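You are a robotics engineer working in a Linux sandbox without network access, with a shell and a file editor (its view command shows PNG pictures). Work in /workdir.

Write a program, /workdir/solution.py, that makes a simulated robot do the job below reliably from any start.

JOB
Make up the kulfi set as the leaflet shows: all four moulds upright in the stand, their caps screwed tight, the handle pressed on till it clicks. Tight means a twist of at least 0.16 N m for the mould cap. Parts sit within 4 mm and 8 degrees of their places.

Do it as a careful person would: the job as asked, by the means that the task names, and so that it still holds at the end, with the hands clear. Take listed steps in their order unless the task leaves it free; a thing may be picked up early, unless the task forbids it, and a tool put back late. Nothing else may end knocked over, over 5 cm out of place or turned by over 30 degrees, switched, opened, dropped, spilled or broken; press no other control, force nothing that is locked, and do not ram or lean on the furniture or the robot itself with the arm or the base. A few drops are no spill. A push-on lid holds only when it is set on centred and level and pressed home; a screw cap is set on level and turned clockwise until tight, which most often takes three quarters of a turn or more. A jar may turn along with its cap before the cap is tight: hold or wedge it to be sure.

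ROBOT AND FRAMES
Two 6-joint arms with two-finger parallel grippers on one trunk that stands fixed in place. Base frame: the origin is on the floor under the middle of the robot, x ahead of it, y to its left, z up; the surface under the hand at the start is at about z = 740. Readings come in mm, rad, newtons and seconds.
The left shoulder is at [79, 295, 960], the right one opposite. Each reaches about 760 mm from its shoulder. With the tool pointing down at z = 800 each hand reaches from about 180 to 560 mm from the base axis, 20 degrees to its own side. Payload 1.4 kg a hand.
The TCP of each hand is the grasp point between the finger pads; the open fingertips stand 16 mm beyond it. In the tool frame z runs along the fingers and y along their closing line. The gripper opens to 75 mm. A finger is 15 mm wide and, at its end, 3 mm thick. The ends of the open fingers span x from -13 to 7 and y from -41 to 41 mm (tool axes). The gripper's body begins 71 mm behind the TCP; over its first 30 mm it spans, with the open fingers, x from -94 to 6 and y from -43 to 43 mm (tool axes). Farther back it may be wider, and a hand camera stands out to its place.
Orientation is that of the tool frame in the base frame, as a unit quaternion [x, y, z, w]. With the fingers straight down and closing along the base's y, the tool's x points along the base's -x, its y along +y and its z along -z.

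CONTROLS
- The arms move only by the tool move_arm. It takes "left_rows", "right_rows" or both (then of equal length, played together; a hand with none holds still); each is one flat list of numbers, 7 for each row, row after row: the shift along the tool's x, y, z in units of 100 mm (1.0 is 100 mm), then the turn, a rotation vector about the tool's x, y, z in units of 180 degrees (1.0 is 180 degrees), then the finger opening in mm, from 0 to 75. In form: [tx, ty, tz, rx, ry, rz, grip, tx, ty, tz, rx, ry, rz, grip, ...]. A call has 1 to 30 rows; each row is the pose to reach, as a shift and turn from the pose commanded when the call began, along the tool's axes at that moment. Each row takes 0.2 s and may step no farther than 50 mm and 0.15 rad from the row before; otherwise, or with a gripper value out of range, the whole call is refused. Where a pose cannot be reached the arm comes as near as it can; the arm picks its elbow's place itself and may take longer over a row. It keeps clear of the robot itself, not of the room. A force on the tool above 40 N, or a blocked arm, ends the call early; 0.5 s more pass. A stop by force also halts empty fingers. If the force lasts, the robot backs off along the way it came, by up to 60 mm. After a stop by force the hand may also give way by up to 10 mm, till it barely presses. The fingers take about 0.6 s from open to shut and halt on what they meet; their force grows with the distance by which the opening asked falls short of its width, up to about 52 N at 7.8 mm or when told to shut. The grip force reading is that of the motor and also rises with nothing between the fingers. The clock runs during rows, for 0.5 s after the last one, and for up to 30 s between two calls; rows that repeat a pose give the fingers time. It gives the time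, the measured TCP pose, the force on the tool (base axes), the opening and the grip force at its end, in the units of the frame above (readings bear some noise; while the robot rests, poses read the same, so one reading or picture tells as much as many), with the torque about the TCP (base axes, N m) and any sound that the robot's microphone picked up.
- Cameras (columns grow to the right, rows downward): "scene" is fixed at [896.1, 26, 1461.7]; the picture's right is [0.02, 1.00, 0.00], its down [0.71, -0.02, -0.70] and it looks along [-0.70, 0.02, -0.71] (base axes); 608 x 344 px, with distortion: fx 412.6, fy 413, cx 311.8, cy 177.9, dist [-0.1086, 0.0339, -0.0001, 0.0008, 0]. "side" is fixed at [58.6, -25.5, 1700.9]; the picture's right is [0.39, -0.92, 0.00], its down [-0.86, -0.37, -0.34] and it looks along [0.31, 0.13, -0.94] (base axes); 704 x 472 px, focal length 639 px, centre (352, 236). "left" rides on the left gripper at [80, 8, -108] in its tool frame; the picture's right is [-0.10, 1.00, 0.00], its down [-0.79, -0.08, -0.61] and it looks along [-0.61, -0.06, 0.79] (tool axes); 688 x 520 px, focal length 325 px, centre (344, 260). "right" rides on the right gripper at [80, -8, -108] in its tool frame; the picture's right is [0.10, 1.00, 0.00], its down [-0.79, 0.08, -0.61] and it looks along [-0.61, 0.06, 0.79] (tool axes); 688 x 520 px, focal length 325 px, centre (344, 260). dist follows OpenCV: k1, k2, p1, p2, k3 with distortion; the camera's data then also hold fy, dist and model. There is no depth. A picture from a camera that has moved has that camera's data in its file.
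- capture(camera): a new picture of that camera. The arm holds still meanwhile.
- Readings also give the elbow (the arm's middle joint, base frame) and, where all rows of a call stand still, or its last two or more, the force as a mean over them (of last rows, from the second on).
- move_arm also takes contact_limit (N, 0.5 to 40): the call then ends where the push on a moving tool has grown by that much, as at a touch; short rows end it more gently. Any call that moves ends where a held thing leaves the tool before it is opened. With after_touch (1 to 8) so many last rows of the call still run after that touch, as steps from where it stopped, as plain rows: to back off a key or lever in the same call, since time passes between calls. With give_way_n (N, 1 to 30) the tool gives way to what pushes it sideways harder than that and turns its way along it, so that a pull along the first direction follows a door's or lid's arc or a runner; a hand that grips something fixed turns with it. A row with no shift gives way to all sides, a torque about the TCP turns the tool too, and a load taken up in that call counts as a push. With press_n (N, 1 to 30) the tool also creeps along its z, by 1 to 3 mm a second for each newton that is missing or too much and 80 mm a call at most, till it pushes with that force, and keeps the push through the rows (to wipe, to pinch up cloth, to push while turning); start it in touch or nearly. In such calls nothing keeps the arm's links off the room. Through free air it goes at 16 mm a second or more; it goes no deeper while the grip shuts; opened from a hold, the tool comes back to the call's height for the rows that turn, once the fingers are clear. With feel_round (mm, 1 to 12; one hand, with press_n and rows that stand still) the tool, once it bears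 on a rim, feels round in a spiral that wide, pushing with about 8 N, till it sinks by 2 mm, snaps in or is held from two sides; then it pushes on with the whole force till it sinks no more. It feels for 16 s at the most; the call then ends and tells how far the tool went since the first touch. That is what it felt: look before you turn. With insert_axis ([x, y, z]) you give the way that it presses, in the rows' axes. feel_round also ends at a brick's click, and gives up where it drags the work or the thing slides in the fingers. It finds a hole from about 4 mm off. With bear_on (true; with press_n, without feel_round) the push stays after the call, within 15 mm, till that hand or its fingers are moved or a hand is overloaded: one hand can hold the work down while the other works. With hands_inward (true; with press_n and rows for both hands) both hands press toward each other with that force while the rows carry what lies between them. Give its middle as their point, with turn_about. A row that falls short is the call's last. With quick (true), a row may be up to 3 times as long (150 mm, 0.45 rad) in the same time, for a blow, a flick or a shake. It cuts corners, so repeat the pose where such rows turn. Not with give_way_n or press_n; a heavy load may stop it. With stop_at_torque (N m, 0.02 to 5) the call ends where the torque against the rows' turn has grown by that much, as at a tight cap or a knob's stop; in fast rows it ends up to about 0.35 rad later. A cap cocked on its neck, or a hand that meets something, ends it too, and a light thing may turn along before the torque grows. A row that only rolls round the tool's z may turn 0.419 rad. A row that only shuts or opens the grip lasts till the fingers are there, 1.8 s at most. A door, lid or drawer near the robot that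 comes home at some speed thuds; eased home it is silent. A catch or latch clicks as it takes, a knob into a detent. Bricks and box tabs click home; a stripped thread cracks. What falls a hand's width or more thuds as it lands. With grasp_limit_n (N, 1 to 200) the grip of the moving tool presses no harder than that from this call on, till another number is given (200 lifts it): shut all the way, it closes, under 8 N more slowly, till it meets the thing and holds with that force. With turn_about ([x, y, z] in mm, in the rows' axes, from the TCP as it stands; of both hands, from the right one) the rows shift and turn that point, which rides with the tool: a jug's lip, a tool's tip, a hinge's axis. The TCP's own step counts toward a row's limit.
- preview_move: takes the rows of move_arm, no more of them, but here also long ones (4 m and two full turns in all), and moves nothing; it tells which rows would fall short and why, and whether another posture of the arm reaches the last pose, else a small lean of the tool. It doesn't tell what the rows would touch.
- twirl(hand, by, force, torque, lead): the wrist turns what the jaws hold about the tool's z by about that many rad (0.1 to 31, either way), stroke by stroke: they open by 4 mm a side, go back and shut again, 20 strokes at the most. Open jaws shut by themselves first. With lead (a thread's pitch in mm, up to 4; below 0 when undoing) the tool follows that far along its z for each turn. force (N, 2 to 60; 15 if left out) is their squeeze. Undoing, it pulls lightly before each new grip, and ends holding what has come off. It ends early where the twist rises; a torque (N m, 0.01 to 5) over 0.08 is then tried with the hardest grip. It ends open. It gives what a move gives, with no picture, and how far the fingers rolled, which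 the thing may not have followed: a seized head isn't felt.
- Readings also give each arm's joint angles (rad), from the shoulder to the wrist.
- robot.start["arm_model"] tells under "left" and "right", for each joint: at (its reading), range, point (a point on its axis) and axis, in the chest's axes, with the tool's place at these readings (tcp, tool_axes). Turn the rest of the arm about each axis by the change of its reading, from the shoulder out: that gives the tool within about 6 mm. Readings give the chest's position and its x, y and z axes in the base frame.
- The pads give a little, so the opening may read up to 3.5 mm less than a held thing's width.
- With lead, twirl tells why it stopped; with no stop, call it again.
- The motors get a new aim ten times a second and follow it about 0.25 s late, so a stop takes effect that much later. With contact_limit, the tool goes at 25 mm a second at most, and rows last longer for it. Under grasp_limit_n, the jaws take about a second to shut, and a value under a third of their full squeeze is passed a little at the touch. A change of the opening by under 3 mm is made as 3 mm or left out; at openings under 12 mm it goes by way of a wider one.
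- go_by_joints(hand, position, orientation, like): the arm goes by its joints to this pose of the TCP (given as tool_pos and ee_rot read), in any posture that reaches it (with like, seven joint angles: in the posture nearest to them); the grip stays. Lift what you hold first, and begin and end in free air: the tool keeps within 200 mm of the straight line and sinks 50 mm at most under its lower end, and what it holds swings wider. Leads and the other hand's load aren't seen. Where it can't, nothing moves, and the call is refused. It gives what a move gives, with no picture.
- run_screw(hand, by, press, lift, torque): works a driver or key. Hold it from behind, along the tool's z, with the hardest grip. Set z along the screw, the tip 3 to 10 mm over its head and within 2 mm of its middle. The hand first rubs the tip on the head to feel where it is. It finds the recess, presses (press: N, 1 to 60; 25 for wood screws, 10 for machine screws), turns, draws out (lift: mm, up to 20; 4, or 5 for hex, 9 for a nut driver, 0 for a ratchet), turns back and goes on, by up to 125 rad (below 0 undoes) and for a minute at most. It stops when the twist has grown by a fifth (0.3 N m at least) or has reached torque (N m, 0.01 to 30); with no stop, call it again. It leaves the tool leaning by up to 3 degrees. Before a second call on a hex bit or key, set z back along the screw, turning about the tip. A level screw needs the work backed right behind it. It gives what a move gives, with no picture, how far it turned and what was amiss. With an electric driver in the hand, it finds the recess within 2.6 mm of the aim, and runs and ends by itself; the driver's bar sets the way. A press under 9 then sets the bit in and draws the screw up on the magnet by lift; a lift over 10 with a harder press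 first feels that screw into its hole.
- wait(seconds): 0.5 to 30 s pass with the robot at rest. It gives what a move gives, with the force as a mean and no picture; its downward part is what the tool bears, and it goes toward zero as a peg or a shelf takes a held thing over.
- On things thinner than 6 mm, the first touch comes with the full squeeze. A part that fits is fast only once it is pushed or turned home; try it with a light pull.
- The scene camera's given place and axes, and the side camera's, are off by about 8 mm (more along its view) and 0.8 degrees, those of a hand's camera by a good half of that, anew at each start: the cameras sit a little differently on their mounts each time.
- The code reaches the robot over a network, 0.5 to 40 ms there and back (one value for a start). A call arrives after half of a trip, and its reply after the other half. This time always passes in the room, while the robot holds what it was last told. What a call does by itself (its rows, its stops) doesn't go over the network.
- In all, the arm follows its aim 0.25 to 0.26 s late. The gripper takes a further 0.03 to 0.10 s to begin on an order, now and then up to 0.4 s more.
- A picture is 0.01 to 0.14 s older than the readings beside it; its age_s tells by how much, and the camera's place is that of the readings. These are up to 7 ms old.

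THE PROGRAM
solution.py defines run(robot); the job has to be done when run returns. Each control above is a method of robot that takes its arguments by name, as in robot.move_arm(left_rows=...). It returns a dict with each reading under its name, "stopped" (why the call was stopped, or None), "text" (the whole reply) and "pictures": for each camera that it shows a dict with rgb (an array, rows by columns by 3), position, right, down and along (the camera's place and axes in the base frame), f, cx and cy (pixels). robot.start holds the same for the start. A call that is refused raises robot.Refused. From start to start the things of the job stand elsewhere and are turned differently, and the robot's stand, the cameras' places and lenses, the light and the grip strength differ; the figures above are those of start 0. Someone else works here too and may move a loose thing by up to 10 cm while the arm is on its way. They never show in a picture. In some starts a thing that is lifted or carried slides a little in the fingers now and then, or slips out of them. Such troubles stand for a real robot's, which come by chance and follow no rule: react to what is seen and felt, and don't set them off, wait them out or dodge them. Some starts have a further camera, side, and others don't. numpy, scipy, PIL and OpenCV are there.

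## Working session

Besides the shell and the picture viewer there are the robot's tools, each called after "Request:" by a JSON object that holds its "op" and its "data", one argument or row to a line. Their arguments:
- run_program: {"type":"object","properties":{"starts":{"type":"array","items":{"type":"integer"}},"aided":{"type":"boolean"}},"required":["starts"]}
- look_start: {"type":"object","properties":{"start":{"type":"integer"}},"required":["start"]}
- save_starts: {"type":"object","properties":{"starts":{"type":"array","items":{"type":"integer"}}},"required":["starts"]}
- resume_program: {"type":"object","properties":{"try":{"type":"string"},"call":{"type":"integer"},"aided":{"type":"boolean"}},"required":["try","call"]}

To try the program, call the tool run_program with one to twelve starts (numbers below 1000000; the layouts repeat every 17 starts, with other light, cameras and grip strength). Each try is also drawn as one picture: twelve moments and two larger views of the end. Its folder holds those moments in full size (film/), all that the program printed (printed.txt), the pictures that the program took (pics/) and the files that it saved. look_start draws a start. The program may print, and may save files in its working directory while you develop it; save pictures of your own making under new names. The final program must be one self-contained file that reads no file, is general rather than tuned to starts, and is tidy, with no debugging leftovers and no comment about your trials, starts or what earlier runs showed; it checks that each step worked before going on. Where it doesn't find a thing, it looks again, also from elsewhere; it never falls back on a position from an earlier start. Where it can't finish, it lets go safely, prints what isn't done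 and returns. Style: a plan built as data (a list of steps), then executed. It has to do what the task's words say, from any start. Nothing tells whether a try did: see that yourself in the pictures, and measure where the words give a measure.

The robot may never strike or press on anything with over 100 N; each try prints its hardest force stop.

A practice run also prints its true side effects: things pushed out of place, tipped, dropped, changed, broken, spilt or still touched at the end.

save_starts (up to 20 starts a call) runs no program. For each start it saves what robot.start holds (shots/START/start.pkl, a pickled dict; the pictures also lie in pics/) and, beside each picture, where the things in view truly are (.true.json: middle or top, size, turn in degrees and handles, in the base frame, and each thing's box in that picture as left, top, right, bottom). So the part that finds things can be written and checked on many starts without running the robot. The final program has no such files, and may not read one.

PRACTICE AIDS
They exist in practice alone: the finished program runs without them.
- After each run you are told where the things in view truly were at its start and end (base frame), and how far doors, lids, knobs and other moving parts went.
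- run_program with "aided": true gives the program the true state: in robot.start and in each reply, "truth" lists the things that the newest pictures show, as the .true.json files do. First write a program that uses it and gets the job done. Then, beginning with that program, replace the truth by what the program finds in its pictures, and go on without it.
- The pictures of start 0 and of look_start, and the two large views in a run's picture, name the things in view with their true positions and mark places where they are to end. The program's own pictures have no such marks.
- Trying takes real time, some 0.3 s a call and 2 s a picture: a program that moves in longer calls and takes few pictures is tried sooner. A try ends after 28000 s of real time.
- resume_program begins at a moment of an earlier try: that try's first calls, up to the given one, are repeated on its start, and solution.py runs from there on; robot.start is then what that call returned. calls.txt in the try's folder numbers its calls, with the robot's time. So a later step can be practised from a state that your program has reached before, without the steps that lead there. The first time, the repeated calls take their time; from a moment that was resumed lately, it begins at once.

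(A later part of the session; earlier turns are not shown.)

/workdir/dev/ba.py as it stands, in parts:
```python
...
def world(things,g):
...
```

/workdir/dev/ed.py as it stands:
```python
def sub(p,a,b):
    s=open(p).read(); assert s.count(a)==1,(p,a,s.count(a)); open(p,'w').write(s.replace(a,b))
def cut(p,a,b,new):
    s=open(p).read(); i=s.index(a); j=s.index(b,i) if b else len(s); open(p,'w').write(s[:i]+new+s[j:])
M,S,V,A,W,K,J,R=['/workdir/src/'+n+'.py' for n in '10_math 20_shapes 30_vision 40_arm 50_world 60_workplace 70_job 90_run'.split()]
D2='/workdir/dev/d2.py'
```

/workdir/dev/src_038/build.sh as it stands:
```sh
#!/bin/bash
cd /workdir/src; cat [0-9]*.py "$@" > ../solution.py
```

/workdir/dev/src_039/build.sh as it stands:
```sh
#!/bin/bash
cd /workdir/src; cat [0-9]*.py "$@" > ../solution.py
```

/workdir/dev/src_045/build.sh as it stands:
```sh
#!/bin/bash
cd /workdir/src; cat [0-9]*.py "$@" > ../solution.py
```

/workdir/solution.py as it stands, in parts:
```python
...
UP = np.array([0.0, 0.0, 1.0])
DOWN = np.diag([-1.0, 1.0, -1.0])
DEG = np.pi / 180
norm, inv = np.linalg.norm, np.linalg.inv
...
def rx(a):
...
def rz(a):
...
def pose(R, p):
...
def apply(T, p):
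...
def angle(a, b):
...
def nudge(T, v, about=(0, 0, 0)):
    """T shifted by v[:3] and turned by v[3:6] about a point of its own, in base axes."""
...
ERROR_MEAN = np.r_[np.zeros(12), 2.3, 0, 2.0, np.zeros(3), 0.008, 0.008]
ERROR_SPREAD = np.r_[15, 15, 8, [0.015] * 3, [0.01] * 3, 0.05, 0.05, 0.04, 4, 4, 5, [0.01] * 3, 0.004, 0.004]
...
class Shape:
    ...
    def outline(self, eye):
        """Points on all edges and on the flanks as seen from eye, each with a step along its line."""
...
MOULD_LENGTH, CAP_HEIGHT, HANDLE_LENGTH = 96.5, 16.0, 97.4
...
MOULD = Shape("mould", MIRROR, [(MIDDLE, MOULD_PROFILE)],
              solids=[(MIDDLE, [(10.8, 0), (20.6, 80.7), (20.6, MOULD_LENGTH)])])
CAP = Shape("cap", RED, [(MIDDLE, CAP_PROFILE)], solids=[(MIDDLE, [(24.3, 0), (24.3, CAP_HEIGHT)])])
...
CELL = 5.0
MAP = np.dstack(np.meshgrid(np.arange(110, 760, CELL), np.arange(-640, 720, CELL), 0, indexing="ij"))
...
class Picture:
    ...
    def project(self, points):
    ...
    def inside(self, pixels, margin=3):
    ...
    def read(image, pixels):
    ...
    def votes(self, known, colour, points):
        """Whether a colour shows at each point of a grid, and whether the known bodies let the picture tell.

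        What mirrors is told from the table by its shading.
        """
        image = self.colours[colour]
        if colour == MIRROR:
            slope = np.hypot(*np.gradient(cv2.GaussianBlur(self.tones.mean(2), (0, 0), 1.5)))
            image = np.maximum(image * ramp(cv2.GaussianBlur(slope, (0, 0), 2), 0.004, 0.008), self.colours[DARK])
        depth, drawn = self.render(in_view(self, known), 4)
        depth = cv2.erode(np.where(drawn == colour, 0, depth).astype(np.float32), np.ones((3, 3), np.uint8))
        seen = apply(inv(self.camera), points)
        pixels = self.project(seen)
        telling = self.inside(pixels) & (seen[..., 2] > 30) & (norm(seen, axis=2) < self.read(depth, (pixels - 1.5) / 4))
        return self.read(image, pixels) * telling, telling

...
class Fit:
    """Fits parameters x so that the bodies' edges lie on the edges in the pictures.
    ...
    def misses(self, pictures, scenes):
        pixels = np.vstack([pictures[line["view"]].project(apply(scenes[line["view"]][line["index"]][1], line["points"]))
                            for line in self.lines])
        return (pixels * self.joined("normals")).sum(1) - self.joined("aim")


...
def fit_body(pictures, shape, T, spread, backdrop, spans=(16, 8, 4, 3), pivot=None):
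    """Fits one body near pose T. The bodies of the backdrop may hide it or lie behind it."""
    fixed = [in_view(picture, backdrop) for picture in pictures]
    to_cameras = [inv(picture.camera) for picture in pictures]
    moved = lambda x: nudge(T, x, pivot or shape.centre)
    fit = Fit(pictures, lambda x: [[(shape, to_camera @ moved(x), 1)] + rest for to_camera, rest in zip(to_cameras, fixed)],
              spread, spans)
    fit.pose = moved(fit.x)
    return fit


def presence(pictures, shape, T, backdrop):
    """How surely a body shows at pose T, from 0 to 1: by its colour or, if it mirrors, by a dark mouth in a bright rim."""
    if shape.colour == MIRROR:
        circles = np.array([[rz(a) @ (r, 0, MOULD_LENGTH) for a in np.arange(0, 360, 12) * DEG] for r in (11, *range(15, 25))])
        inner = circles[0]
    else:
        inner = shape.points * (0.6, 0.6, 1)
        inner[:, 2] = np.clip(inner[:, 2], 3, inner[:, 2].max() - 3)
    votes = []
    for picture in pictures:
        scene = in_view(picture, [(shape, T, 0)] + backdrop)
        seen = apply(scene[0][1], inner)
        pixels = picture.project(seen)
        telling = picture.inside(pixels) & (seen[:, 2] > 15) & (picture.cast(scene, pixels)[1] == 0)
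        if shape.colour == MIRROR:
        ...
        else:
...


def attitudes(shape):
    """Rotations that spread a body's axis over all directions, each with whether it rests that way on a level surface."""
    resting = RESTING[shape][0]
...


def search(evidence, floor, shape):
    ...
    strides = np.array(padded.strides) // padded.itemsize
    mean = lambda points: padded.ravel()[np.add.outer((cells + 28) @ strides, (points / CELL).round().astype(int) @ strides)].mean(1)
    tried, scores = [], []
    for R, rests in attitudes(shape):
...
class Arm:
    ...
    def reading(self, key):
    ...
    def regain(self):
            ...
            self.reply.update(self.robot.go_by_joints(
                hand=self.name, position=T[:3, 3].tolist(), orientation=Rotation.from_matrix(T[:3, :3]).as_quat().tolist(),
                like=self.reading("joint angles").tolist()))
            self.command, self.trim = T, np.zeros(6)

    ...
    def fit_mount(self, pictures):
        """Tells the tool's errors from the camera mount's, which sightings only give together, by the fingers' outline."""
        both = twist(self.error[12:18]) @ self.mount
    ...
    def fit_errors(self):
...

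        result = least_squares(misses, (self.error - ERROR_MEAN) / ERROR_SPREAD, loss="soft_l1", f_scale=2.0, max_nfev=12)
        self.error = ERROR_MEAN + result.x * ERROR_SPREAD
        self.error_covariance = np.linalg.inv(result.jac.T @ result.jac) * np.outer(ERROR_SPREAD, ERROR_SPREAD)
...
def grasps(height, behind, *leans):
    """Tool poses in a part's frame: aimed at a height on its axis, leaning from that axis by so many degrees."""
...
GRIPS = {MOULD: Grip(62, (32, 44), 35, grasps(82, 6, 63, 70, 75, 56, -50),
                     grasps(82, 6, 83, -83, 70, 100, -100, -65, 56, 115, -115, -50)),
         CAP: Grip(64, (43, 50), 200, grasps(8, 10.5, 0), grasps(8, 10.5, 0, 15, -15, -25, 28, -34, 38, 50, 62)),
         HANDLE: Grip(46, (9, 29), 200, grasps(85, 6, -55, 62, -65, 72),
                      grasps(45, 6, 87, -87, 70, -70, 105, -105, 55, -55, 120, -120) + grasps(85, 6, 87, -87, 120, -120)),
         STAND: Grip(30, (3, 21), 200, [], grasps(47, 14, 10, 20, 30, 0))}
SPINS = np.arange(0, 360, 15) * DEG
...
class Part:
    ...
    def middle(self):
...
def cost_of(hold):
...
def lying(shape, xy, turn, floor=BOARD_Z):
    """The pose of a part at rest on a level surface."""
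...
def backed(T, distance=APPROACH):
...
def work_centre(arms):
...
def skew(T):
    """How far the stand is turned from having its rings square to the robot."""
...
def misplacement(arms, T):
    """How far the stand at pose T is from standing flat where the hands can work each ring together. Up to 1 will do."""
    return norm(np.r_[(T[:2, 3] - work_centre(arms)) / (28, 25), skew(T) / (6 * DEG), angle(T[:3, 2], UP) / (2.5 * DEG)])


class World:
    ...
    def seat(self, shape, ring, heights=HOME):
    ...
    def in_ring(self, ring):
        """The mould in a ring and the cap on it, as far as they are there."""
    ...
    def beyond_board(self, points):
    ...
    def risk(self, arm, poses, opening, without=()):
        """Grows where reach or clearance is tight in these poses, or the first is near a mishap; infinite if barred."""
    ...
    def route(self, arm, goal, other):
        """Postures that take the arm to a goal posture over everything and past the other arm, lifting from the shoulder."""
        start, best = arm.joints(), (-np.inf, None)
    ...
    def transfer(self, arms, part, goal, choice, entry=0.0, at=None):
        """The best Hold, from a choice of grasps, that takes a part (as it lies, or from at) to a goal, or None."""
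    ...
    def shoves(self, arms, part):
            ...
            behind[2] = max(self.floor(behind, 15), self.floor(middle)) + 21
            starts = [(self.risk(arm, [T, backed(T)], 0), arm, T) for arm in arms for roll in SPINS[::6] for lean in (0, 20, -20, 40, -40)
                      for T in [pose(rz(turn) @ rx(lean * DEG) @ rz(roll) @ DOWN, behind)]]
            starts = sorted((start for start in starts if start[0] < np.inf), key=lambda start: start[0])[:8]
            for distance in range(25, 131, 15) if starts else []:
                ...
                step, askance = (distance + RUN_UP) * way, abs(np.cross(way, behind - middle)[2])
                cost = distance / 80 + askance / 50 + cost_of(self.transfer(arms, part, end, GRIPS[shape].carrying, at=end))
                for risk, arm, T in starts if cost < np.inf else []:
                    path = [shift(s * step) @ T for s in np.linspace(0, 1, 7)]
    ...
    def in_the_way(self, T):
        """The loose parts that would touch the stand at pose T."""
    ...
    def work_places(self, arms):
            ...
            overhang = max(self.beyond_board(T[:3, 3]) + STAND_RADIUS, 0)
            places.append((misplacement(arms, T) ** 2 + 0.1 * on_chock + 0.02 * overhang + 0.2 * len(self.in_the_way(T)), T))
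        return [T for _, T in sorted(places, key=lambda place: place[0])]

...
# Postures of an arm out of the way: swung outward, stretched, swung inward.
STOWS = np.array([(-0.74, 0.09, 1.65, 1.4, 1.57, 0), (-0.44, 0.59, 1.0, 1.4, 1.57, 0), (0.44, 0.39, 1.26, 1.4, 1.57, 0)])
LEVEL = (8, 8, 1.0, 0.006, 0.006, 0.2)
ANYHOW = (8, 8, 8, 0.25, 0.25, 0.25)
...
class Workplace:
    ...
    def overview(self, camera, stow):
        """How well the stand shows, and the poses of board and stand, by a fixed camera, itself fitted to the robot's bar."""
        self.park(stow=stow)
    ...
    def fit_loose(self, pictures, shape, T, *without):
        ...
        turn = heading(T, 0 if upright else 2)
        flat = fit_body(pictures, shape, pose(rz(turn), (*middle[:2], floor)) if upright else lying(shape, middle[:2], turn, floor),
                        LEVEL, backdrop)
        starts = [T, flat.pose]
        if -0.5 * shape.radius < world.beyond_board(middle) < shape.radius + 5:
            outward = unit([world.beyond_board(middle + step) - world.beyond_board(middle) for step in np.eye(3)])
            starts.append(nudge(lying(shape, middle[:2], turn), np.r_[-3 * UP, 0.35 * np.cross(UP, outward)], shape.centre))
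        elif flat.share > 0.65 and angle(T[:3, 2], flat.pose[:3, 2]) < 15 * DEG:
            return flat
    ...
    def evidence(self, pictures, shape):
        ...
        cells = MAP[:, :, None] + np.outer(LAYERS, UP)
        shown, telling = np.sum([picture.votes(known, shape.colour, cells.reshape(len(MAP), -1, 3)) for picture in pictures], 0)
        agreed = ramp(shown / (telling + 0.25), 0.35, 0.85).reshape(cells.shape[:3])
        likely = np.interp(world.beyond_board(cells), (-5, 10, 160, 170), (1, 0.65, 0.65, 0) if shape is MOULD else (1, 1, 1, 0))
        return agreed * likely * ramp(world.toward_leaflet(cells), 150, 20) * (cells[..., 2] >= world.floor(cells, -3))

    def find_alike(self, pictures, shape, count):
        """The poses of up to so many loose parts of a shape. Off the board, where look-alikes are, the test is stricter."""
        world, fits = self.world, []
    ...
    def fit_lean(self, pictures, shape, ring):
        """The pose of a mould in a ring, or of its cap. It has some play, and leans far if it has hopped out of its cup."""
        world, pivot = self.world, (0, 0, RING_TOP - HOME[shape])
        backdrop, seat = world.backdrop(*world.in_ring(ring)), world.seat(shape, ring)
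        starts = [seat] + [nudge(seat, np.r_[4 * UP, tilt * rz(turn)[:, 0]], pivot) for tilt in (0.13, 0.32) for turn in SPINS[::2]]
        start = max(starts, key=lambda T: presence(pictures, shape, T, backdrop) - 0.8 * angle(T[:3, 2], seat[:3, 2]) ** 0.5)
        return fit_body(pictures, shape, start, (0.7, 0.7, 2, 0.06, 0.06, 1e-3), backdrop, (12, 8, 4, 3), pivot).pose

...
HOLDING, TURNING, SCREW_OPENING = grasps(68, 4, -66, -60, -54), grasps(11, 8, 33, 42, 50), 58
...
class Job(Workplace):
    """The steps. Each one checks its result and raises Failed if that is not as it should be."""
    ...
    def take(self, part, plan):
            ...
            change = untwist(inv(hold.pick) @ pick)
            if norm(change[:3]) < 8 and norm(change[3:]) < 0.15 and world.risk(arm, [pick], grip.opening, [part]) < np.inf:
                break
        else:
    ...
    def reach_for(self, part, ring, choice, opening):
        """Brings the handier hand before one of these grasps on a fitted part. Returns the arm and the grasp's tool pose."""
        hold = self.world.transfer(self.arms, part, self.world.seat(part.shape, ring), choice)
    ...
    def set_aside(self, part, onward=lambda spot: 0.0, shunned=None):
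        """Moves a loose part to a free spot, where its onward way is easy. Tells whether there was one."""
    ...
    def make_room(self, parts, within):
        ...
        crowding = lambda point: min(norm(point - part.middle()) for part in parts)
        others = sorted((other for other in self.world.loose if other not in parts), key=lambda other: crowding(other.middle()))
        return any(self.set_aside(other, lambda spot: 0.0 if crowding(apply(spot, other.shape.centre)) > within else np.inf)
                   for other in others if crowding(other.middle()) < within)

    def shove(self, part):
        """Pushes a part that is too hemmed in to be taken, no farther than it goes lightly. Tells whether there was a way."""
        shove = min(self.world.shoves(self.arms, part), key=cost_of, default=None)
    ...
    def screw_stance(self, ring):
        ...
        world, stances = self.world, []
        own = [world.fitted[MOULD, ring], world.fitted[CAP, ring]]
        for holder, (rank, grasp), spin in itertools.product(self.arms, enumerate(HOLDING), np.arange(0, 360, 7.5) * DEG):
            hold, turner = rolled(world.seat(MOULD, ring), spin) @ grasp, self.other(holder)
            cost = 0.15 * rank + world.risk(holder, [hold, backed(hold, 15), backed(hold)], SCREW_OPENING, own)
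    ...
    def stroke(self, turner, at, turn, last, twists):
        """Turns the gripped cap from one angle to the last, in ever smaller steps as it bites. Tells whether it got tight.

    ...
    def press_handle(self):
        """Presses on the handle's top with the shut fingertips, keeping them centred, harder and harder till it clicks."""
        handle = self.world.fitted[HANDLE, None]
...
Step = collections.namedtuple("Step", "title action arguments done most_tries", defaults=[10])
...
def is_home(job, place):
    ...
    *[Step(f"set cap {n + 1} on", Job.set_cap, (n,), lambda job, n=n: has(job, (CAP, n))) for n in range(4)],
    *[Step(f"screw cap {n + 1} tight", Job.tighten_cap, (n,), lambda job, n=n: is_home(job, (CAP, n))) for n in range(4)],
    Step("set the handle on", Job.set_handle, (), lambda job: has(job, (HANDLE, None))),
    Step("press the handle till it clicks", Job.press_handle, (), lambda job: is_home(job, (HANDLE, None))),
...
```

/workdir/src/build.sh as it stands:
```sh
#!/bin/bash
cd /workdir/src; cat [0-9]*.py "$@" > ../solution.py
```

```bash
cd /workdir && cat > /tmp/e.py <<'EOF'
exec(open('/workdir/dev/ed.py').read())
sub(V,'''        telling = self.inside(pixels) & (seen[..., 2] > 30) & (norm(seen, axis=2) < self.read(depth, (pixels - 1.5) / 4))
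''','''        in_front = norm(seen, axis=2) < self.read(depth, (pixels - 1.5) / 4)
        telling = self.inside(pixels) & (seen[..., 2] > 30) & in_front
''')
sub(V,'''        pixels = np.vstack([pictures[line["view"]].project(apply(scenes[line["view"]][line["index"]][1], line["points"]))
                            for line in self.lines])
''','''        seen = lambda line: apply(scenes[line["view"]][line["index"]][1], line["points"])
        pixels = np.vstack([pictures[line["view"]].project(seen(line)) for line in self.lines])
''')
sub(V,'''    fit = Fit(pictures, lambda x: [[(shape, to_camera @ moved(x), 1)] + rest for to_camera, rest in zip(to_cameras, fixed)],
              spread, spans)
''','''    layout = lambda x: [[(shape, to_camera @ moved(x), 1)] + rest for to_camera, rest in zip(to_cameras, fixed)]
    fit = Fit(pictures, layout, spread, spans)
''')
sub(V,'''"""How surely a body shows at pose T, from 0 to 1: by its colour or, if it mirrors, by a dark mouth in a bright rim."""''',
'''"""How surely (0 to 1) a body shows at pose T: by its colour or, if it mirrors, by a dark mouth in a bright rim."""''')
sub(V,'''        circles = np.array([[rz(a) @ (r, 0, MOULD_LENGTH) for a in np.arange(0, 360, 12) * DEG] for r in (11, *range(15, 25))])
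''','''        circles = np.array([[rz(a) @ (r, 0, MOULD_LENGTH) for a in np.arange(0, 360, 12) * DEG]
                            for r in (11, *range(15, 25))])
''')
sub(V,'''each with whether it rests that way on a level surface."""''','''each with whether it would rest that way."""''')
sub(V,'''    mean = lambda points: padded.ravel()[np.add.outer((cells + 28) @ strides, (points / CELL).round().astype(int) @ strides)].mean(1)
''','''    origins = (cells + 28) @ strides
    mean = lambda points: padded.ravel()[np.add.outer(origins, (points / CELL).round().astype(int) @ strides)].mean(1)
''')
sub(A,'''                hand=self.name, position=T[:3, 3].tolist(), orientation=Rotation.from_matrix(T[:3, :3]).as_quat().tolist(),
                like=self.reading("joint angles").tolist()))
''','''                hand=self.name, position=T[:3, 3].tolist(), like=self.reading("joint angles").tolist(),
                orientation=Rotation.from_matrix(T[:3, :3]).as_quat().tolist()))
''')
sub(A,'''"""Tells the tool's errors from the camera mount's, which sightings only give together, by the fingers' outline."""''',
'''"""Sightings give the errors of tool and camera mount only together; the fingers' outline tells them apart."""''')
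sub(A,'''        result = least_squares(misses, (self.error - ERROR_MEAN) / ERROR_SPREAD, loss="soft_l1", f_scale=2.0, max_nfev=12)
''','''        start = (self.error - ERROR_MEAN) / ERROR_SPREAD
        result = least_squares(misses, start, loss="soft_l1", f_scale=2.0, max_nfev=12)
''')
sub(W,''' 55, -55, 120, -120) + grasps(85, 6, 87, -87, 120, -120)),''',''' 55, -55, 120, -120)
                      + grasps(85, 6, 87, -87, 120, -120)),''')
sub(W,'''    """How far the stand at pose T is from standing flat where the hands can work each ring together. Up to 1 will do."""
    return norm(np.r_[(T[:2, 3] - work_centre(arms)) / (28, 25), skew(T) / (6 * DEG), angle(T[:3, 2], UP) / (2.5 * DEG)])
''','''    """How far the stand at pose T is from standing flat where both hands can work each ring. Up to 1 will do."""
    off = np.r_[T[:2, 3] - work_centre(arms), skew(T), angle(T[:3, 2], UP)]
    return norm(off / (28, 25, 6 * DEG, 2.5 * DEG))
''')
sub(W,'"""Postures that take the arm to a goal posture over everything and past the other arm, lifting from the shoulder."""','"""Postures that lead to a goal posture over everything and past the other arm, lifting from the shoulder."""')
sub(W,'''            starts = [(self.risk(arm, [T, backed(T)], 0), arm, T) for arm in arms for roll in SPINS[::6] for lean in (0, 20, -20, 40, -40)
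                      for T in [pose(rz(turn) @ rx(lean * DEG) @ rz(roll) @ DOWN, behind)]]
''','''            tools = [pose(rz(turn) @ rx(lean * DEG) @ rz(roll) @ DOWN, behind)
                     for roll in SPINS[::6] for lean in (0, 20, -20, 40, -40)]
            starts = [(self.risk(arm, [T, backed(T)], 0), arm, T) for arm in arms for T in tools]
''')
sub(W,'''                cost = distance / 80 + askance / 50 + cost_of(self.transfer(arms, part, end, GRIPS[shape].carrying, at=end))
''','''                onward = self.transfer(arms, part, end, GRIPS[shape].carrying, at=end)
                cost = distance / 80 + askance / 50 + cost_of(onward)
''')
sub(W,'''            places.append((misplacement(arms, T) ** 2 + 0.1 * on_chock + 0.02 * overhang + 0.2 * len(self.in_the_way(T)), T))
''','''            trouble = 0.1 * on_chock + 0.02 * overhang + 0.2 * len(self.in_the_way(T))
            places.append((misplacement(arms, T) ** 2 + trouble, T))
''')
sub(K,'''STOWS = np.array([(-0.74, 0.09, 1.65, 1.4, 1.57, 0), (-0.44, 0.59, 1.0, 1.4, 1.57, 0), (0.44, 0.39, 1.26, 1.4, 1.57, 0)])''',
'''STOWS = np.array([(-0.74, 0.09, 1.65, 1.4, 1.57, 0), (-0.44, 0.59, 1.0, 1.4, 1.57, 0),
                  (0.44, 0.39, 1.26, 1.4, 1.57, 0)])''')
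sub(K,'''"""How well the stand shows, and the poses of board and stand, by a fixed camera, itself fitted to the robot's bar."""''',
'''"""Finds board and stand with a fixed camera, whose own pose is fitted to the robot's bar."""''')
sub(K,'''        flat = fit_body(pictures, shape, pose(rz(turn), (*middle[:2], floor)) if upright else lying(shape, middle[:2], turn, floor),
                        LEVEL, backdrop)
''','''        at_rest = pose(rz(turn), (*middle[:2], floor)) if upright else lying(shape, middle[:2], turn, floor)
        flat = fit_body(pictures, shape, at_rest, LEVEL, backdrop)
''')
sub(K,'''            starts.append(nudge(lying(shape, middle[:2], turn), np.r_[-3 * UP, 0.35 * np.cross(UP, outward)], shape.centre))
''','''            over_edge = np.r_[-3 * UP, 0.35 * np.cross(UP, outward)]
            starts.append(nudge(lying(shape, middle[:2], turn), over_edge, shape.centre))
''')
sub(K,'''        shown, telling = np.sum([picture.votes(known, shape.colour, cells.reshape(len(MAP), -1, 3)) for picture in pictures], 0)
''','''        grid = cells.reshape(len(MAP), -1, 3)
        shown, telling = np.sum([picture.votes(known, shape.colour, grid) for picture in pictures], 0)
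''')
sub(K,'''        likely = np.interp(world.beyond_board(cells), (-5, 10, 160, 170), (1, 0.65, 0.65, 0) if shape is MOULD else (1, 1, 1, 0))
''','''        off_board = 0.65 if shape is MOULD else 1
        likely = np.interp(world.beyond_board(cells), (-5, 10, 160, 170), (1, off_board, off_board, 0))
''')
sub(K,'"""The poses of up to so many loose parts of a shape. Off the board, where look-alikes are, the test is stricter."""','"""The poses of up to so many loose parts of a shape. Off the board, among look-alikes, the test is stricter."""')
sub(K,'"""The pose of a mould in a ring, or of its cap. It has some play, and leans far if it has hopped out of its cup."""','"""The pose of a mould in a ring, or of its cap. It has some play, and leans far if it has left its cup."""')
sub(K,'''        starts = [seat] + [nudge(seat, np.r_[4 * UP, tilt * rz(turn)[:, 0]], pivot) for tilt in (0.13, 0.32) for turn in SPINS[::2]]
        start = max(starts, key=lambda T: presence(pictures, shape, T, backdrop) - 0.8 * angle(T[:3, 2], seat[:3, 2]) ** 0.5)
''','''        leaning = [nudge(seat, np.r_[4 * UP, tilt * rz(turn)[:, 0]], pivot)
                   for tilt in (0.13, 0.32) for turn in SPINS[::2]]
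        rating = lambda T: presence(pictures, shape, T, backdrop) - 0.8 * angle(T[:3, 2], seat[:3, 2]) ** 0.5
        start = max([seat] + leaning, key=rating)
''')
sub(J,'''            if norm(change[:3]) < 8 and norm(change[3:]) < 0.15 and world.risk(arm, [pick], grip.opening, [part]) < np.inf:
''','''            still = norm(change[:3]) < 8 and norm(change[3:]) < 0.15
            if still and world.risk(arm, [pick], grip.opening, [part]) < np.inf:
''')
sub(J,'''"""Brings the handier hand before one of these grasps on a fitted part. Returns the arm and the grasp's tool pose."""''','''"""Brings the handier hand before one of these grasps on a fitted part. Returns the arm and the tool's pose."""''')
sub(J,'''        others = sorted((other for other in self.world.loose if other not in parts), key=lambda other: crowding(other.middle()))
        return any(self.set_aside(other, lambda spot: 0.0 if crowding(apply(spot, other.shape.centre)) > within else np.inf)
                   for other in others if crowding(other.middle()) < within)
''','''        for other in sorted(self.world.loose, key=lambda other: crowding(other.middle())):
            onward = lambda spot: 0.0 if crowding(apply(spot, other.shape.centre)) > within else np.inf
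            if other not in parts and crowding(other.middle()) < within and self.set_aside(other, onward):
                return True
        return False
''')
sub(J,'"""Pushes a part that is too hemmed in to be taken, no farther than it goes lightly. Tells whether there was a way."""','"""Pushes a hemmed-in part free, no farther than it goes lightly. Tells whether there was a way."""')
sub(J,'''        own = [world.fitted[MOULD, ring], world.fitted[CAP, ring]]
        for holder, (rank, grasp), spin in itertools.product(self.arms, enumerate(HOLDING), np.arange(0, 360, 7.5) * DEG):
''','''        own, spins = world.in_ring(ring), np.arange(0, 360, 7.5) * DEG
        for holder, (rank, grasp), spin in itertools.product(self.arms, enumerate(HOLDING), spins):
''')
sub(J,'"""Turns the gripped cap from one angle to the last, in ever smaller steps as it bites. Tells whether it got tight.','"""Turns the gripped cap from one angle to the last, in smaller steps as it bites. Tells whether it got tight.')
sub(J,'''"""Presses on the handle's top with the shut fingertips, keeping them centred, harder and harder till it clicks."""''','''"""Presses on the middle of the handle's top with the shut fingertips, harder and harder till it clicks."""''')
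sub(R,'''    *[Step(f"screw cap {n + 1} tight", Job.tighten_cap, (n,), lambda job, n=n: is_home(job, (CAP, n))) for n in range(4)],''','''    *[Step(f"screw cap {n + 1} tight", Job.tighten_cap, (n,), lambda job, n=n: is_home(job, (CAP, n)))
      for n in range(4)],''')
EOF
python3 /tmp/e.py && awk 'length>120{print FILENAME":"FNR": "$0}' src/*.py; src/build.sh && python3 dev/smoke.py 045_start87 800; python3 dev/smoke.py 045_start93 800; rm -rf dev/src_046; cp -r src dev/src_046; tail -5 solution.py; grep -c "truth\|pickle\|open(" solution.py
```

```text
replayed 180 calls
Could not stand mould 4 upright: the mould does not enter its ring.
replayed 210 calls
            job.recover()
    with contextlib.suppress(*job.troubles):
        job.park()
    left = [step.title for step in PLAN if not step.done(job)]
    print("Not done: " + "; ".join(left) + "." if left else "The kulfi set is made up.")
0
```

Request:
{"op": "run_program", "data": {
  "starts": [100,101,102,103,104,105,106,107,108,109,110,111]
}}

```text
start 100: the program ran to its end; ended at 1632 s after 767 calls; force stops 0; side effects: none; picture: runs/046_start100/film.png
truly, at the start (base frame, mm): kulfi mould middle [348.0, 245.0, 768.0], turned -90.0 degrees; kulfi mould middle [348.0, 320.0, 768.0], turned -90.0 degrees; kulfi mould middle [483.0, 245.0, 768.0], turned -90.0 degrees; kulfi mould middle [483.0, 320.0, 768.0], turned -90.0 degrees; mould cap middle [359.0, -100.0, 760.0], turned 70.0 degrees; mould cap middle [465.0, -133.0, 760.0], turned 164.0 degrees; mould cap middle [344.0, -241.0, 760.0], turned -127.0 degrees; mould cap middle [461.0, -274.0, 757.0], turned 18.0 degrees; stand handle middle [323.0, -17.0, 763.0], turned 98.0 degrees; green kit board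 middle [415.0, 55.0, 750.0], turned -90.0 degrees; kulfi stand middle [465.0, 55.0, 779.0], turned -90.0 degrees; kulfi set leaflet middle [707.0, 13.0, 873.0], turned -96.0 degrees
truly, at the end (base frame, mm): kulfi mould middle [433.0, 52.0, 804.0], turned -114.0 degrees; kulfi mould middle [432.0, -23.0, 804.0], turned -153.0 degrees; kulfi mould middle [356.0, -24.0, 804.0], turned -127.0 degrees; kulfi mould middle [356.0, 52.0, 804.0], turned -163.0 degrees; mould cap middle [433.0, 52.0, 849.0], turned -93.0 degrees; mould cap middle [356.0, 52.0, 849.0], turned -83.0 degrees; mould cap middle [356.0, -24.0, 849.0], turned 36.0 degrees; mould cap middle [432.0, -23.0, 849.0], turned 50.0 degrees; stand handle middle [394.0, 14.0, 845.0], turned 165.0 degrees
The kulfi set is made up.

start 101: the program ran to its end; ended at 1704 s after 794 calls; force stops 0; side effects: none; picture: runs/046_start101/film.png
truly, at the start (base frame, mm): kulfi mould middle [248.0, 145.0, 768.0], turned -90.0 degrees; kulfi mould middle [248.0, 220.0, 768.0], turned -90.0 degrees; kulfi mould middle [383.0, 145.0, 768.0], turned -90.0 degrees; kulfi mould middle [383.0, 220.0, 768.0], turned -90.0 degrees; mould cap middle [262.0, -322.0, 760.0], turned -94.0 degrees; mould cap middle [482.0, -354.0, 755.0], turned -81.0 degrees; mould cap middle [220.0, -176.0, 760.0], turned -82.0 degrees; mould cap middle [356.0, -355.0, 760.0], turned -134.0 degrees; stand handle middle [432.0, -209.0, 763.0], turned 6.0 degrees; kulfi stand middle [365.0, -45.0, 779.0], turned -90.0 degrees; green kit board middle [315.0, -45.0, 750.0], turned -90.0 degrees; kulfi set leaflet middle [614.0, -25.0, 873.0], turned -96.0 degrees
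truly, at the end (base frame, mm): kulfi mould middle [420.0, 42.0, 804.0], turned -124.0 degrees; kulfi mould middle [421.0, -33.0, 804.0], turned -106.0 degrees; kulfi mould middle [344.0, -36.0, 804.0], turned -127.0 degrees; kulfi mould middle [343.0, 41.0, 804.0], turned -169.0 degrees; mould cap middle [344.0, -36.0, 849.0], turned -93.0 degrees; mould cap middle [420.0, 42.0, 849.0], turned -59.0 degrees; mould cap middle [421.0, -33.0, 849.0], turned -172.0 degrees; mould cap middle [343.0, 41.0, 849.0], turned -130.0 degrees; stand handle middle [382.0, 3.0, 845.0], turned -123.0 degrees; blue t-shirt middle [565.0, 549.0, 768.0], its own corners (two of the hem, then the upper outer ends) [[502.0, 567.0, 742.0], [531.0, 480.0, 742.0], [561.0, 453.0, 741.0], [521.0, 631.0, 741.0]], the middle of its top edge [665.0, 528.0, 742.0], 20% lying open
The kulfi set is made up.

start 102: the program ran to its end; ended at 1526 s after 728 calls; force stops 0; side effects: none; picture: runs/046_start102/film.png
truly, at the start (base frame, mm): kulfi mould middle [298.0, 245.0, 768.0], turned -90.0 degrees; kulfi mould middle [298.0, 320.0, 768.0], turned -90.0 degrees; kulfi mould middle [433.0, 245.0, 768.0], turned -90.0 degrees; kulfi mould middle [433.0, 320.0, 768.0], turned -90.0 degrees; mould cap middle [282.0, 121.0, 760.0], turned 65.0 degrees; mould cap middle [363.0, -234.0, 760.0], turned -110.0 degrees; mould cap middle [456.0, -157.0, 760.0], turned 74.0 degrees; mould cap middle [289.0, -102.0, 760.0], turned 138.0 degrees; stand handle middle [266.0, -197.0, 763.0], turned -87.0 degrees; green kit board middle [365.0, 55.0, 750.0], turned -90.0 degrees; kulfi stand middle [415.0, 55.0, 779.0], turned -90.0 degrees; kulfi set leaflet middle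 [640.0, 60.0, 873.0], turned -94.0 degrees
truly, at the end (base frame, mm): kulfi mould middle [440.0, 41.0, 804.0], turned -122.0 degrees; kulfi mould middle [438.0, -34.0, 804.0], turned -134.0 degrees; kulfi mould middle [362.0, 43.0, 804.0], turned -158.0 degrees; kulfi mould middle [362.0, -33.0, 804.0], turned -129.0 degrees; mould cap middle [362.0, 43.0, 849.0], turned -18.0 degrees; mould cap middle [438.0, -34.0, 849.0], turned 4.0 degrees; mould cap middle [362.0, -33.0, 849.0], turned -107.0 degrees; mould cap middle [440.0, 41.0, 849.0], turned 98.0 degrees; stand handle middle [401.0, 4.0, 845.0], turned -126.0 degrees
The kulfi set is made up.

start 103: the program ran to its end; ended at 1606 s after 757 calls; force stops 0; side effects: none; picture: runs/046_start103/film.png
truly, at the start (base frame, mm): kulfi mould middle [398.0, 295.0, 768.0], turned -90.0 degrees; kulfi mould middle [398.0, 370.0, 768.0], turned -90.0 degrees; kulfi mould middle [533.0, 295.0, 768.0], turned -90.0 degrees; kulfi mould middle [533.0, 370.0, 768.0], turned -90.0 degrees; mould cap middle [519.0, -224.0, 757.0], turned -10.0 degrees; mould cap middle [525.0, -47.0, 760.0], turned 1.0 degrees; mould cap middle [433.0, -224.0, 757.0], turned 142.0 degrees; mould cap middle [389.0, -133.0, 760.0], turned -158.0 degrees; stand handle middle [362.0, 175.0, 763.0], turned 5.0 degrees; green kit board middle [465.0, 105.0, 750.0], turned -90.0 degrees; kulfi stand middle [515.0, 105.0, 779.0], turned -90.0 degrees; kulfi set leaflet middle [759.0, 94.0, 873.0], turned -98.0 degrees
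truly, at the end (base frame, mm): kulfi mould middle [434.0, -19.0, 804.0], turned -152.0 degrees; kulfi mould middle [433.0, 57.0, 804.0], turned -107.0 degrees; kulfi mould middle [358.0, -20.0, 804.0], turned -126.0 degrees; kulfi mould middle [357.0, 57.0, 804.0], turned -173.0 degrees; mould cap middle [357.0, 57.0, 849.0], turned 179.0 degrees; mould cap middle [434.0, -19.0, 849.0], turned 49.0 degrees; mould cap middle [433.0, 57.0, 849.0], turned 130.0 degrees; mould cap middle [358.0, -20.0, 849.0], turned -47.0 degrees; stand handle middle [395.0, 18.0, 845.0], turned 147.0 degrees
The kulfi set is made up.

start 104: the program ran to its end; ended at 1580 s after 755 calls; force stops 0; side effects: none; picture: runs/046_start104/film.png
truly, at the start (base frame, mm): kulfi mould middle [298.0, 245.0, 768.0], turned -90.0 degrees; kulfi mould middle [298.0, 320.0, 768.0], turned -90.0 degrees; kulfi mould middle [433.0, 245.0, 768.0], turned -90.0 degrees; kulfi mould middle [433.0, 320.0, 768.0], turned -90.0 degrees; mould cap middle [448.0, -177.0, 760.0], turned -131.0 degrees; mould cap middle [275.0, -216.0, 760.0], turned 147.0 degrees; mould cap middle [413.0, -88.0, 760.0], turned 152.0 degrees; mould cap middle [485.0, -277.0, 756.0], turned -31.0 degrees; stand handle middle [364.0, -272.0, 757.0], turned -83.0 degrees; green kit board middle [365.0, 55.0, 750.0], turned -90.0 degrees; kulfi stand middle [415.0, 55.0, 779.0], turned -90.0 degrees; kulfi set leaflet middle [649.0, -13.0, 873.0], turned -93.0 degrees
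truly, at the end (base frame, mm): kulfi mould middle [424.0, 46.0, 804.0], turned -127.0 degrees; kulfi mould middle [421.0, -30.0, 804.0], turned -130.0 degrees; kulfi mould middle [345.0, -26.0, 804.0], turned -155.0 degrees; kulfi mould middle [348.0, 50.0, 804.0], turned -179.0 degrees; mould cap middle [348.0, 50.0, 849.0], turned -19.0 degrees; mould cap middle [345.0, -26.0, 849.0], turned -47.0 degrees; mould cap middle [424.0, 46.0, 849.0], turned -67.0 degrees; mould cap middle [421.0, -30.0, 849.0], turned 3.0 degrees; stand handle middle [385.0, 10.0, 845.0], turned -127.0 degrees
Could not set cap 2 on: the cap is not where it was.
The kulfi set is made up.

start 105: the program ran to its end; ended at 1640 s after 776 calls; force stops 0; side effects: none; picture: runs/046_start105/film.png
truly, at the start (base frame, mm): kulfi mould middle [298.0, 295.0, 768.0], turned -90.0 degrees; kulfi mould middle [298.0, 370.0, 768.0], turned -90.0 degrees; kulfi mould middle [433.0, 295.0, 768.0], turned -90.0 degrees; kulfi mould middle [433.0, 370.0, 768.0], turned -90.0 degrees; mould cap middle [506.0, -229.0, 755.0], turned 9.0 degrees; mould cap middle [326.0, -200.0, 760.0], turned 45.0 degrees; mould cap middle [439.0, -24.0, 760.0], turned -41.0 degrees; mould cap middle [284.0, -95.0, 760.0], turned -84.0 degrees; stand handle middle [445.0, -194.0, 763.0], turned -106.0 degrees; green kit board middle [365.0, 105.0, 750.0], turned -90.0 degrees; kulfi stand middle [415.0, 105.0, 779.0], turned -90.0 degrees; kulfi set leaflet middle [667.0, 122.0, 873.0], turned -92.0 degrees
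truly, at the end (base frame, mm): kulfi mould middle [419.0, -37.0, 804.0], turned -115.0 degrees; kulfi mould middle [420.0, 40.0, 804.0], turned -124.0 degrees; kulfi mould middle [343.0, -36.0, 804.0], turned -127.0 degrees; kulfi mould middle [344.0, 40.0, 804.0], turned -160.0 degrees; mould cap middle [419.0, -37.0, 849.0], turned 9.0 degrees; mould cap middle [343.0, -36.0, 849.0], turned -166.0 degrees; mould cap middle [420.0, 40.0, 849.0], turned 54.0 degrees; mould cap middle [344.0, 40.0, 849.0], turned 40.0 degrees; stand handle middle [382.0, 2.0, 845.0], turned -137.0 degrees
The kulfi set is made up.

start 106: the program ran to its end; ended at 1684 s after 804 calls; force stops 0; side effects: none; picture: runs/046_start106/film.png
truly, at the start (base frame, mm): kulfi mould middle [398.0, 295.0, 768.0], turned -90.0 degrees; kulfi mould middle [398.0, 370.0, 768.0], turned -90.0 degrees; kulfi mould middle [533.0, 295.0, 768.0], turned -90.0 degrees; kulfi mould middle [533.0, 370.0, 768.0], turned -90.0 degrees; mould cap middle [526.0, -224.0, 757.0], turned -133.0 degrees; mould cap middle [364.0, 101.0, 760.0], turned 41.0 degrees; mould cap middle [379.0, -203.0, 760.0], turned -57.0 degrees; mould cap middle [598.0, -162.0, 760.0], turned -87.0 degrees; stand handle middle [453.0, 237.0, 763.0], turned 87.0 degrees; green kit board middle [465.0, 105.0, 750.0], turned -90.0 degrees; kulfi stand middle [515.0, 105.0, 779.0], turned -90.0 degrees
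truly, at the end (base frame, mm): kulfi mould middle [420.0, -19.0, 804.0], turned -104.0 degrees; kulfi mould middle [422.0, 56.0, 804.0], turned -109.0 degrees; kulfi mould middle [344.0, -17.0, 804.0], turned -163.0 degrees; kulfi mould middle [346.0, 59.0, 804.0], turned -176.0 degrees; mould cap middle [344.0, -17.0, 849.0], turned -20.0 degrees; mould cap middle [422.0, 56.0, 849.0], turned 116.0 degrees; mould cap middle [346.0, 59.0, 849.0], turned 55.0 degrees; mould cap middle [420.0, -19.0, 849.0], turned 6.0 degrees; stand handle middle [383.0, 19.0, 845.0], turned 145.0 degrees
Could not bring the stand within reach: the cap is not where it was.
The kulfi set is made up.

start 107: the program ran to its end; ended at 1572 s after 749 calls; force stops 0; side effects: none; picture: runs/046_start107/film.png
truly, at the start (base frame, mm): kulfi mould middle [398.0, 245.0, 768.0], turned -90.0 degrees; kulfi mould middle [398.0, 320.0, 768.0], turned -90.0 degrees; kulfi mould middle [533.0, 245.0, 768.0], turned -90.0 degrees; kulfi mould middle [533.0, 320.0, 768.0], turned -90.0 degrees; mould cap middle [359.0, 131.0, 760.0], turned 18.0 degrees; mould cap middle [499.0, -271.0, 759.0], turned 131.0 degrees; mould cap middle [581.0, -182.0, 760.0], turned 45.0 degrees; mould cap middle [584.0, -272.0, 758.0], turned -8.0 degrees; stand handle middle [417.0, -200.0, 763.0], turned -23.0 degrees
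truly, at the end (base frame, mm): kulfi mould middle [435.0, 43.0, 804.0], turned -106.0 degrees; kulfi mould middle [433.0, -32.0, 804.0], turned -105.0 degrees; kulfi mould middle [358.0, 45.0, 804.0], turned -161.0 degrees; kulfi mould middle [357.0, -31.0, 804.0], turned -129.0 degrees; mould cap middle [435.0, 43.0, 849.0], turned 49.0 degrees; mould cap middle [358.0, 45.0, 849.0], turned 179.0 degrees; mould cap middle [433.0, -32.0, 849.0], turned -121.0 degrees; mould cap middle [357.0, -31.0, 849.0], turned -83.0 degrees; stand handle middle [396.0, 6.0, 845.0], turned -140.0 degrees
The kulfi set is made up.

start 108: the program ran to its end; ended at 1727 s after 809 calls; force stops 0; side effects: none; picture: runs/046_start108/film.png
truly, at the start (base frame, mm): kulfi mould middle [348.0, 245.0, 768.0], turned -90.0 degrees; kulfi mould middle [348.0, 320.0, 768.0], turned -90.0 degrees; kulfi mould middle [483.0, 245.0, 768.0], turned -90.0 degrees; kulfi mould middle [483.0, 320.0, 768.0], turned -90.0 degrees; mould cap middle [316.0, -50.0, 760.0], turned -131.0 degrees; mould cap middle [323.0, 82.0, 760.0], turned -172.0 degrees; mould cap middle [333.0, 162.0, 760.0], turned -131.0 degrees; mould cap middle [527.0, -136.0, 760.0], turned -48.0 degrees; stand handle middle [430.0, 163.0, 765.0], turned 89.0 degrees; green kit board middle [415.0, 55.0, 750.0], turned -90.0 degrees; kulfi stand middle [465.0, 55.0, 779.0], turned -90.0 degrees
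truly, at the end (base frame, mm): kulfi mould middle [418.0, 42.0, 804.0], turned -106.0 degrees; kulfi mould middle [417.0, -34.0, 804.0], turned -152.0 degrees; kulfi mould middle [342.0, 42.0, 804.0], turned -165.0 degrees; kulfi mould middle [341.0, -35.0, 804.0], turned -152.0 degrees; mould cap middle [342.0, 42.0, 849.0], turned -38.0 degrees; mould cap middle [341.0, -35.0, 849.0], turned 10.0 degrees; mould cap middle [418.0, 42.0, 849.0], turned 144.0 degrees; mould cap middle [417.0, -34.0, 849.0], turned 153.0 degrees; stand handle middle [380.0, 3.0, 845.0], turned 106.0 degrees
The kulfi set is made up.

start 109: the program ran to its end; ended at 1695 s after 796 calls; force stops 0; side effects: none; picture: runs/046_start109/film.png
truly, at the start (base frame, mm): kulfi mould middle [348.0, 195.0, 768.0], turned -90.0 degrees; kulfi mould middle [348.0, 270.0, 768.0], turned -90.0 degrees; kulfi mould middle [483.0, 195.0, 768.0], turned -90.0 degrees; kulfi mould middle [483.0, 270.0, 768.0], turned -90.0 degrees; mould cap middle [404.0, -281.0, 760.0], turned -155.0 degrees; mould cap middle [321.0, -294.0, 760.0], turned 134.0 degrees; mould cap middle [423.0, -169.0, 760.0], turned 64.0 degrees; mould cap middle [575.0, -265.0, 757.0], turned 47.0 degrees; stand handle middle [317.0, 14.0, 763.0], turned -99.0 degrees; green kit board middle [415.0, 5.0, 750.0], turned -90.0 degrees; kulfi stand middle [465.0, 5.0, 779.0], turned -90.0 degrees
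truly, at the end (base frame, mm): kulfi mould middle [422.0, 45.0, 804.0], turned -135.0 degrees; kulfi mould middle [422.0, -32.0, 804.0], turned -153.0 degrees; kulfi mould middle [346.0, -31.0, 804.0], turned -154.0 degrees; kulfi mould middle [346.0, 44.0, 804.0], turned -159.0 degrees; mould cap middle [346.0, -31.0, 849.0], turned 32.0 degrees; mould cap middle [346.0, 44.0, 849.0], turned 111.0 degrees; mould cap middle [422.0, 45.0, 849.0], turned -179.0 degrees; mould cap middle [422.0, -32.0, 849.0], turned 137.0 degrees; stand handle middle [384.0, 6.0, 845.0], turned -123.0 degrees
The kulfi set is made up.

start 110: the program ran to its end; ended at 1598 s after 762 calls; force stops 0; side effects: none; picture: runs/046_start110/film.png
truly, at the start (base frame, mm): kulfi mould middle [298.0, 295.0, 768.0], turned -90.0 degrees; kulfi mould middle [298.0, 370.0, 768.0], turned -90.0 degrees; kulfi mould middle [433.0, 295.0, 768.0], turned -90.0 degrees; kulfi mould middle [433.0, 370.0, 768.0], turned -90.0 degrees; mould cap middle [405.0, -211.0, 760.0], turned 85.0 degrees; mould cap middle [263.0, -155.0, 760.0], turned -114.0 degrees; mould cap middle [433.0, -26.0, 760.0], turned -109.0 degrees; mould cap middle [437.0, -126.0, 760.0], turned -77.0 degrees; stand handle middle [348.0, -65.0, 763.0], turned -57.0 degrees; kulfi stand middle [415.0, 105.0, 779.0], turned -90.0 degrees; green kit board middle [365.0, 105.0, 750.0], turned -90.0 degrees; kulfi set leaflet middle [662.0, 70.0, 873.0], turned -90.0 degrees
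truly, at the end (base frame, mm): kulfi mould middle [441.0, -24.0, 804.0], turned -154.0 degrees; kulfi mould middle [441.0, 53.0, 804.0], turned -124.0 degrees; kulfi mould middle [365.0, -25.0, 804.0], turned -128.0 degrees; kulfi mould middle [364.0, 52.0, 804.0], turned -159.0 degrees; mould cap middle [365.0, -25.0, 849.0], turned -101.0 degrees; mould cap middle [441.0, -24.0, 849.0], turned 139.0 degrees; mould cap middle [441.0, 53.0, 849.0], turned -141.0 degrees; mould cap middle [364.0, 52.0, 849.0], turned 50.0 degrees; stand handle middle [403.0, 14.0, 845.0], turned 153.0 degrees
The kulfi set is made up.

start 111: the program ran to its end; ended at 1611 s after 769 calls; force stops 0; side effects: none; picture: runs/046_start111/film.png
truly, at the start (base frame, mm): kulfi mould middle [348.0, 295.0, 768.0], turned -90.0 degrees; kulfi mould middle [348.0, 370.0, 768.0], turned -90.0 degrees; kulfi mould middle [483.0, 295.0, 768.0], turned -90.0 degrees; kulfi mould middle [483.0, 370.0, 768.0], turned -90.0 degrees; mould cap middle [502.0, -45.0, 760.0], turned -50.0 degrees; mould cap middle [397.0, -27.0, 760.0], turned -112.0 degrees; mould cap middle [496.0, -223.0, 758.0], turned 63.0 degrees; mould cap middle [330.0, -155.0, 760.0], turned -174.0 degrees; stand handle middle [543.0, -124.0, 759.0], turned -78.0 degrees; green kit board middle [415.0, 105.0, 750.0], turned -90.0 degrees; kulfi stand middle [465.0, 105.0, 779.0], turned -90.0 degrees; kulfi set leaflet middle [685.0, 175.0, 873.0], turned -92.0 degrees
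truly, at the end (base frame, mm): kulfi mould middle [422.0, -29.0, 804.0], turned -150.0 degrees; kulfi mould middle [424.0, 47.0, 804.0], turned -134.0 degrees; kulfi mould middle [346.0, -27.0, 804.0], turned -155.0 degrees; kulfi mould middle [348.0, 50.0, 804.0], turned -169.0 degrees; mould cap middle [422.0, -29.0, 849.0], turned -15.0 degrees; mould cap middle [424.0, 47.0, 849.0], turned -3.0 degrees; mould cap middle [346.0, -27.0, 849.0], turned 158.0 degrees; mould cap middle [348.0, 50.0, 849.0], turned -62.0 degrees; stand handle middle [385.0, 10.0, 845.0], turned -126.0 degrees
The kulfi set is made up.
```

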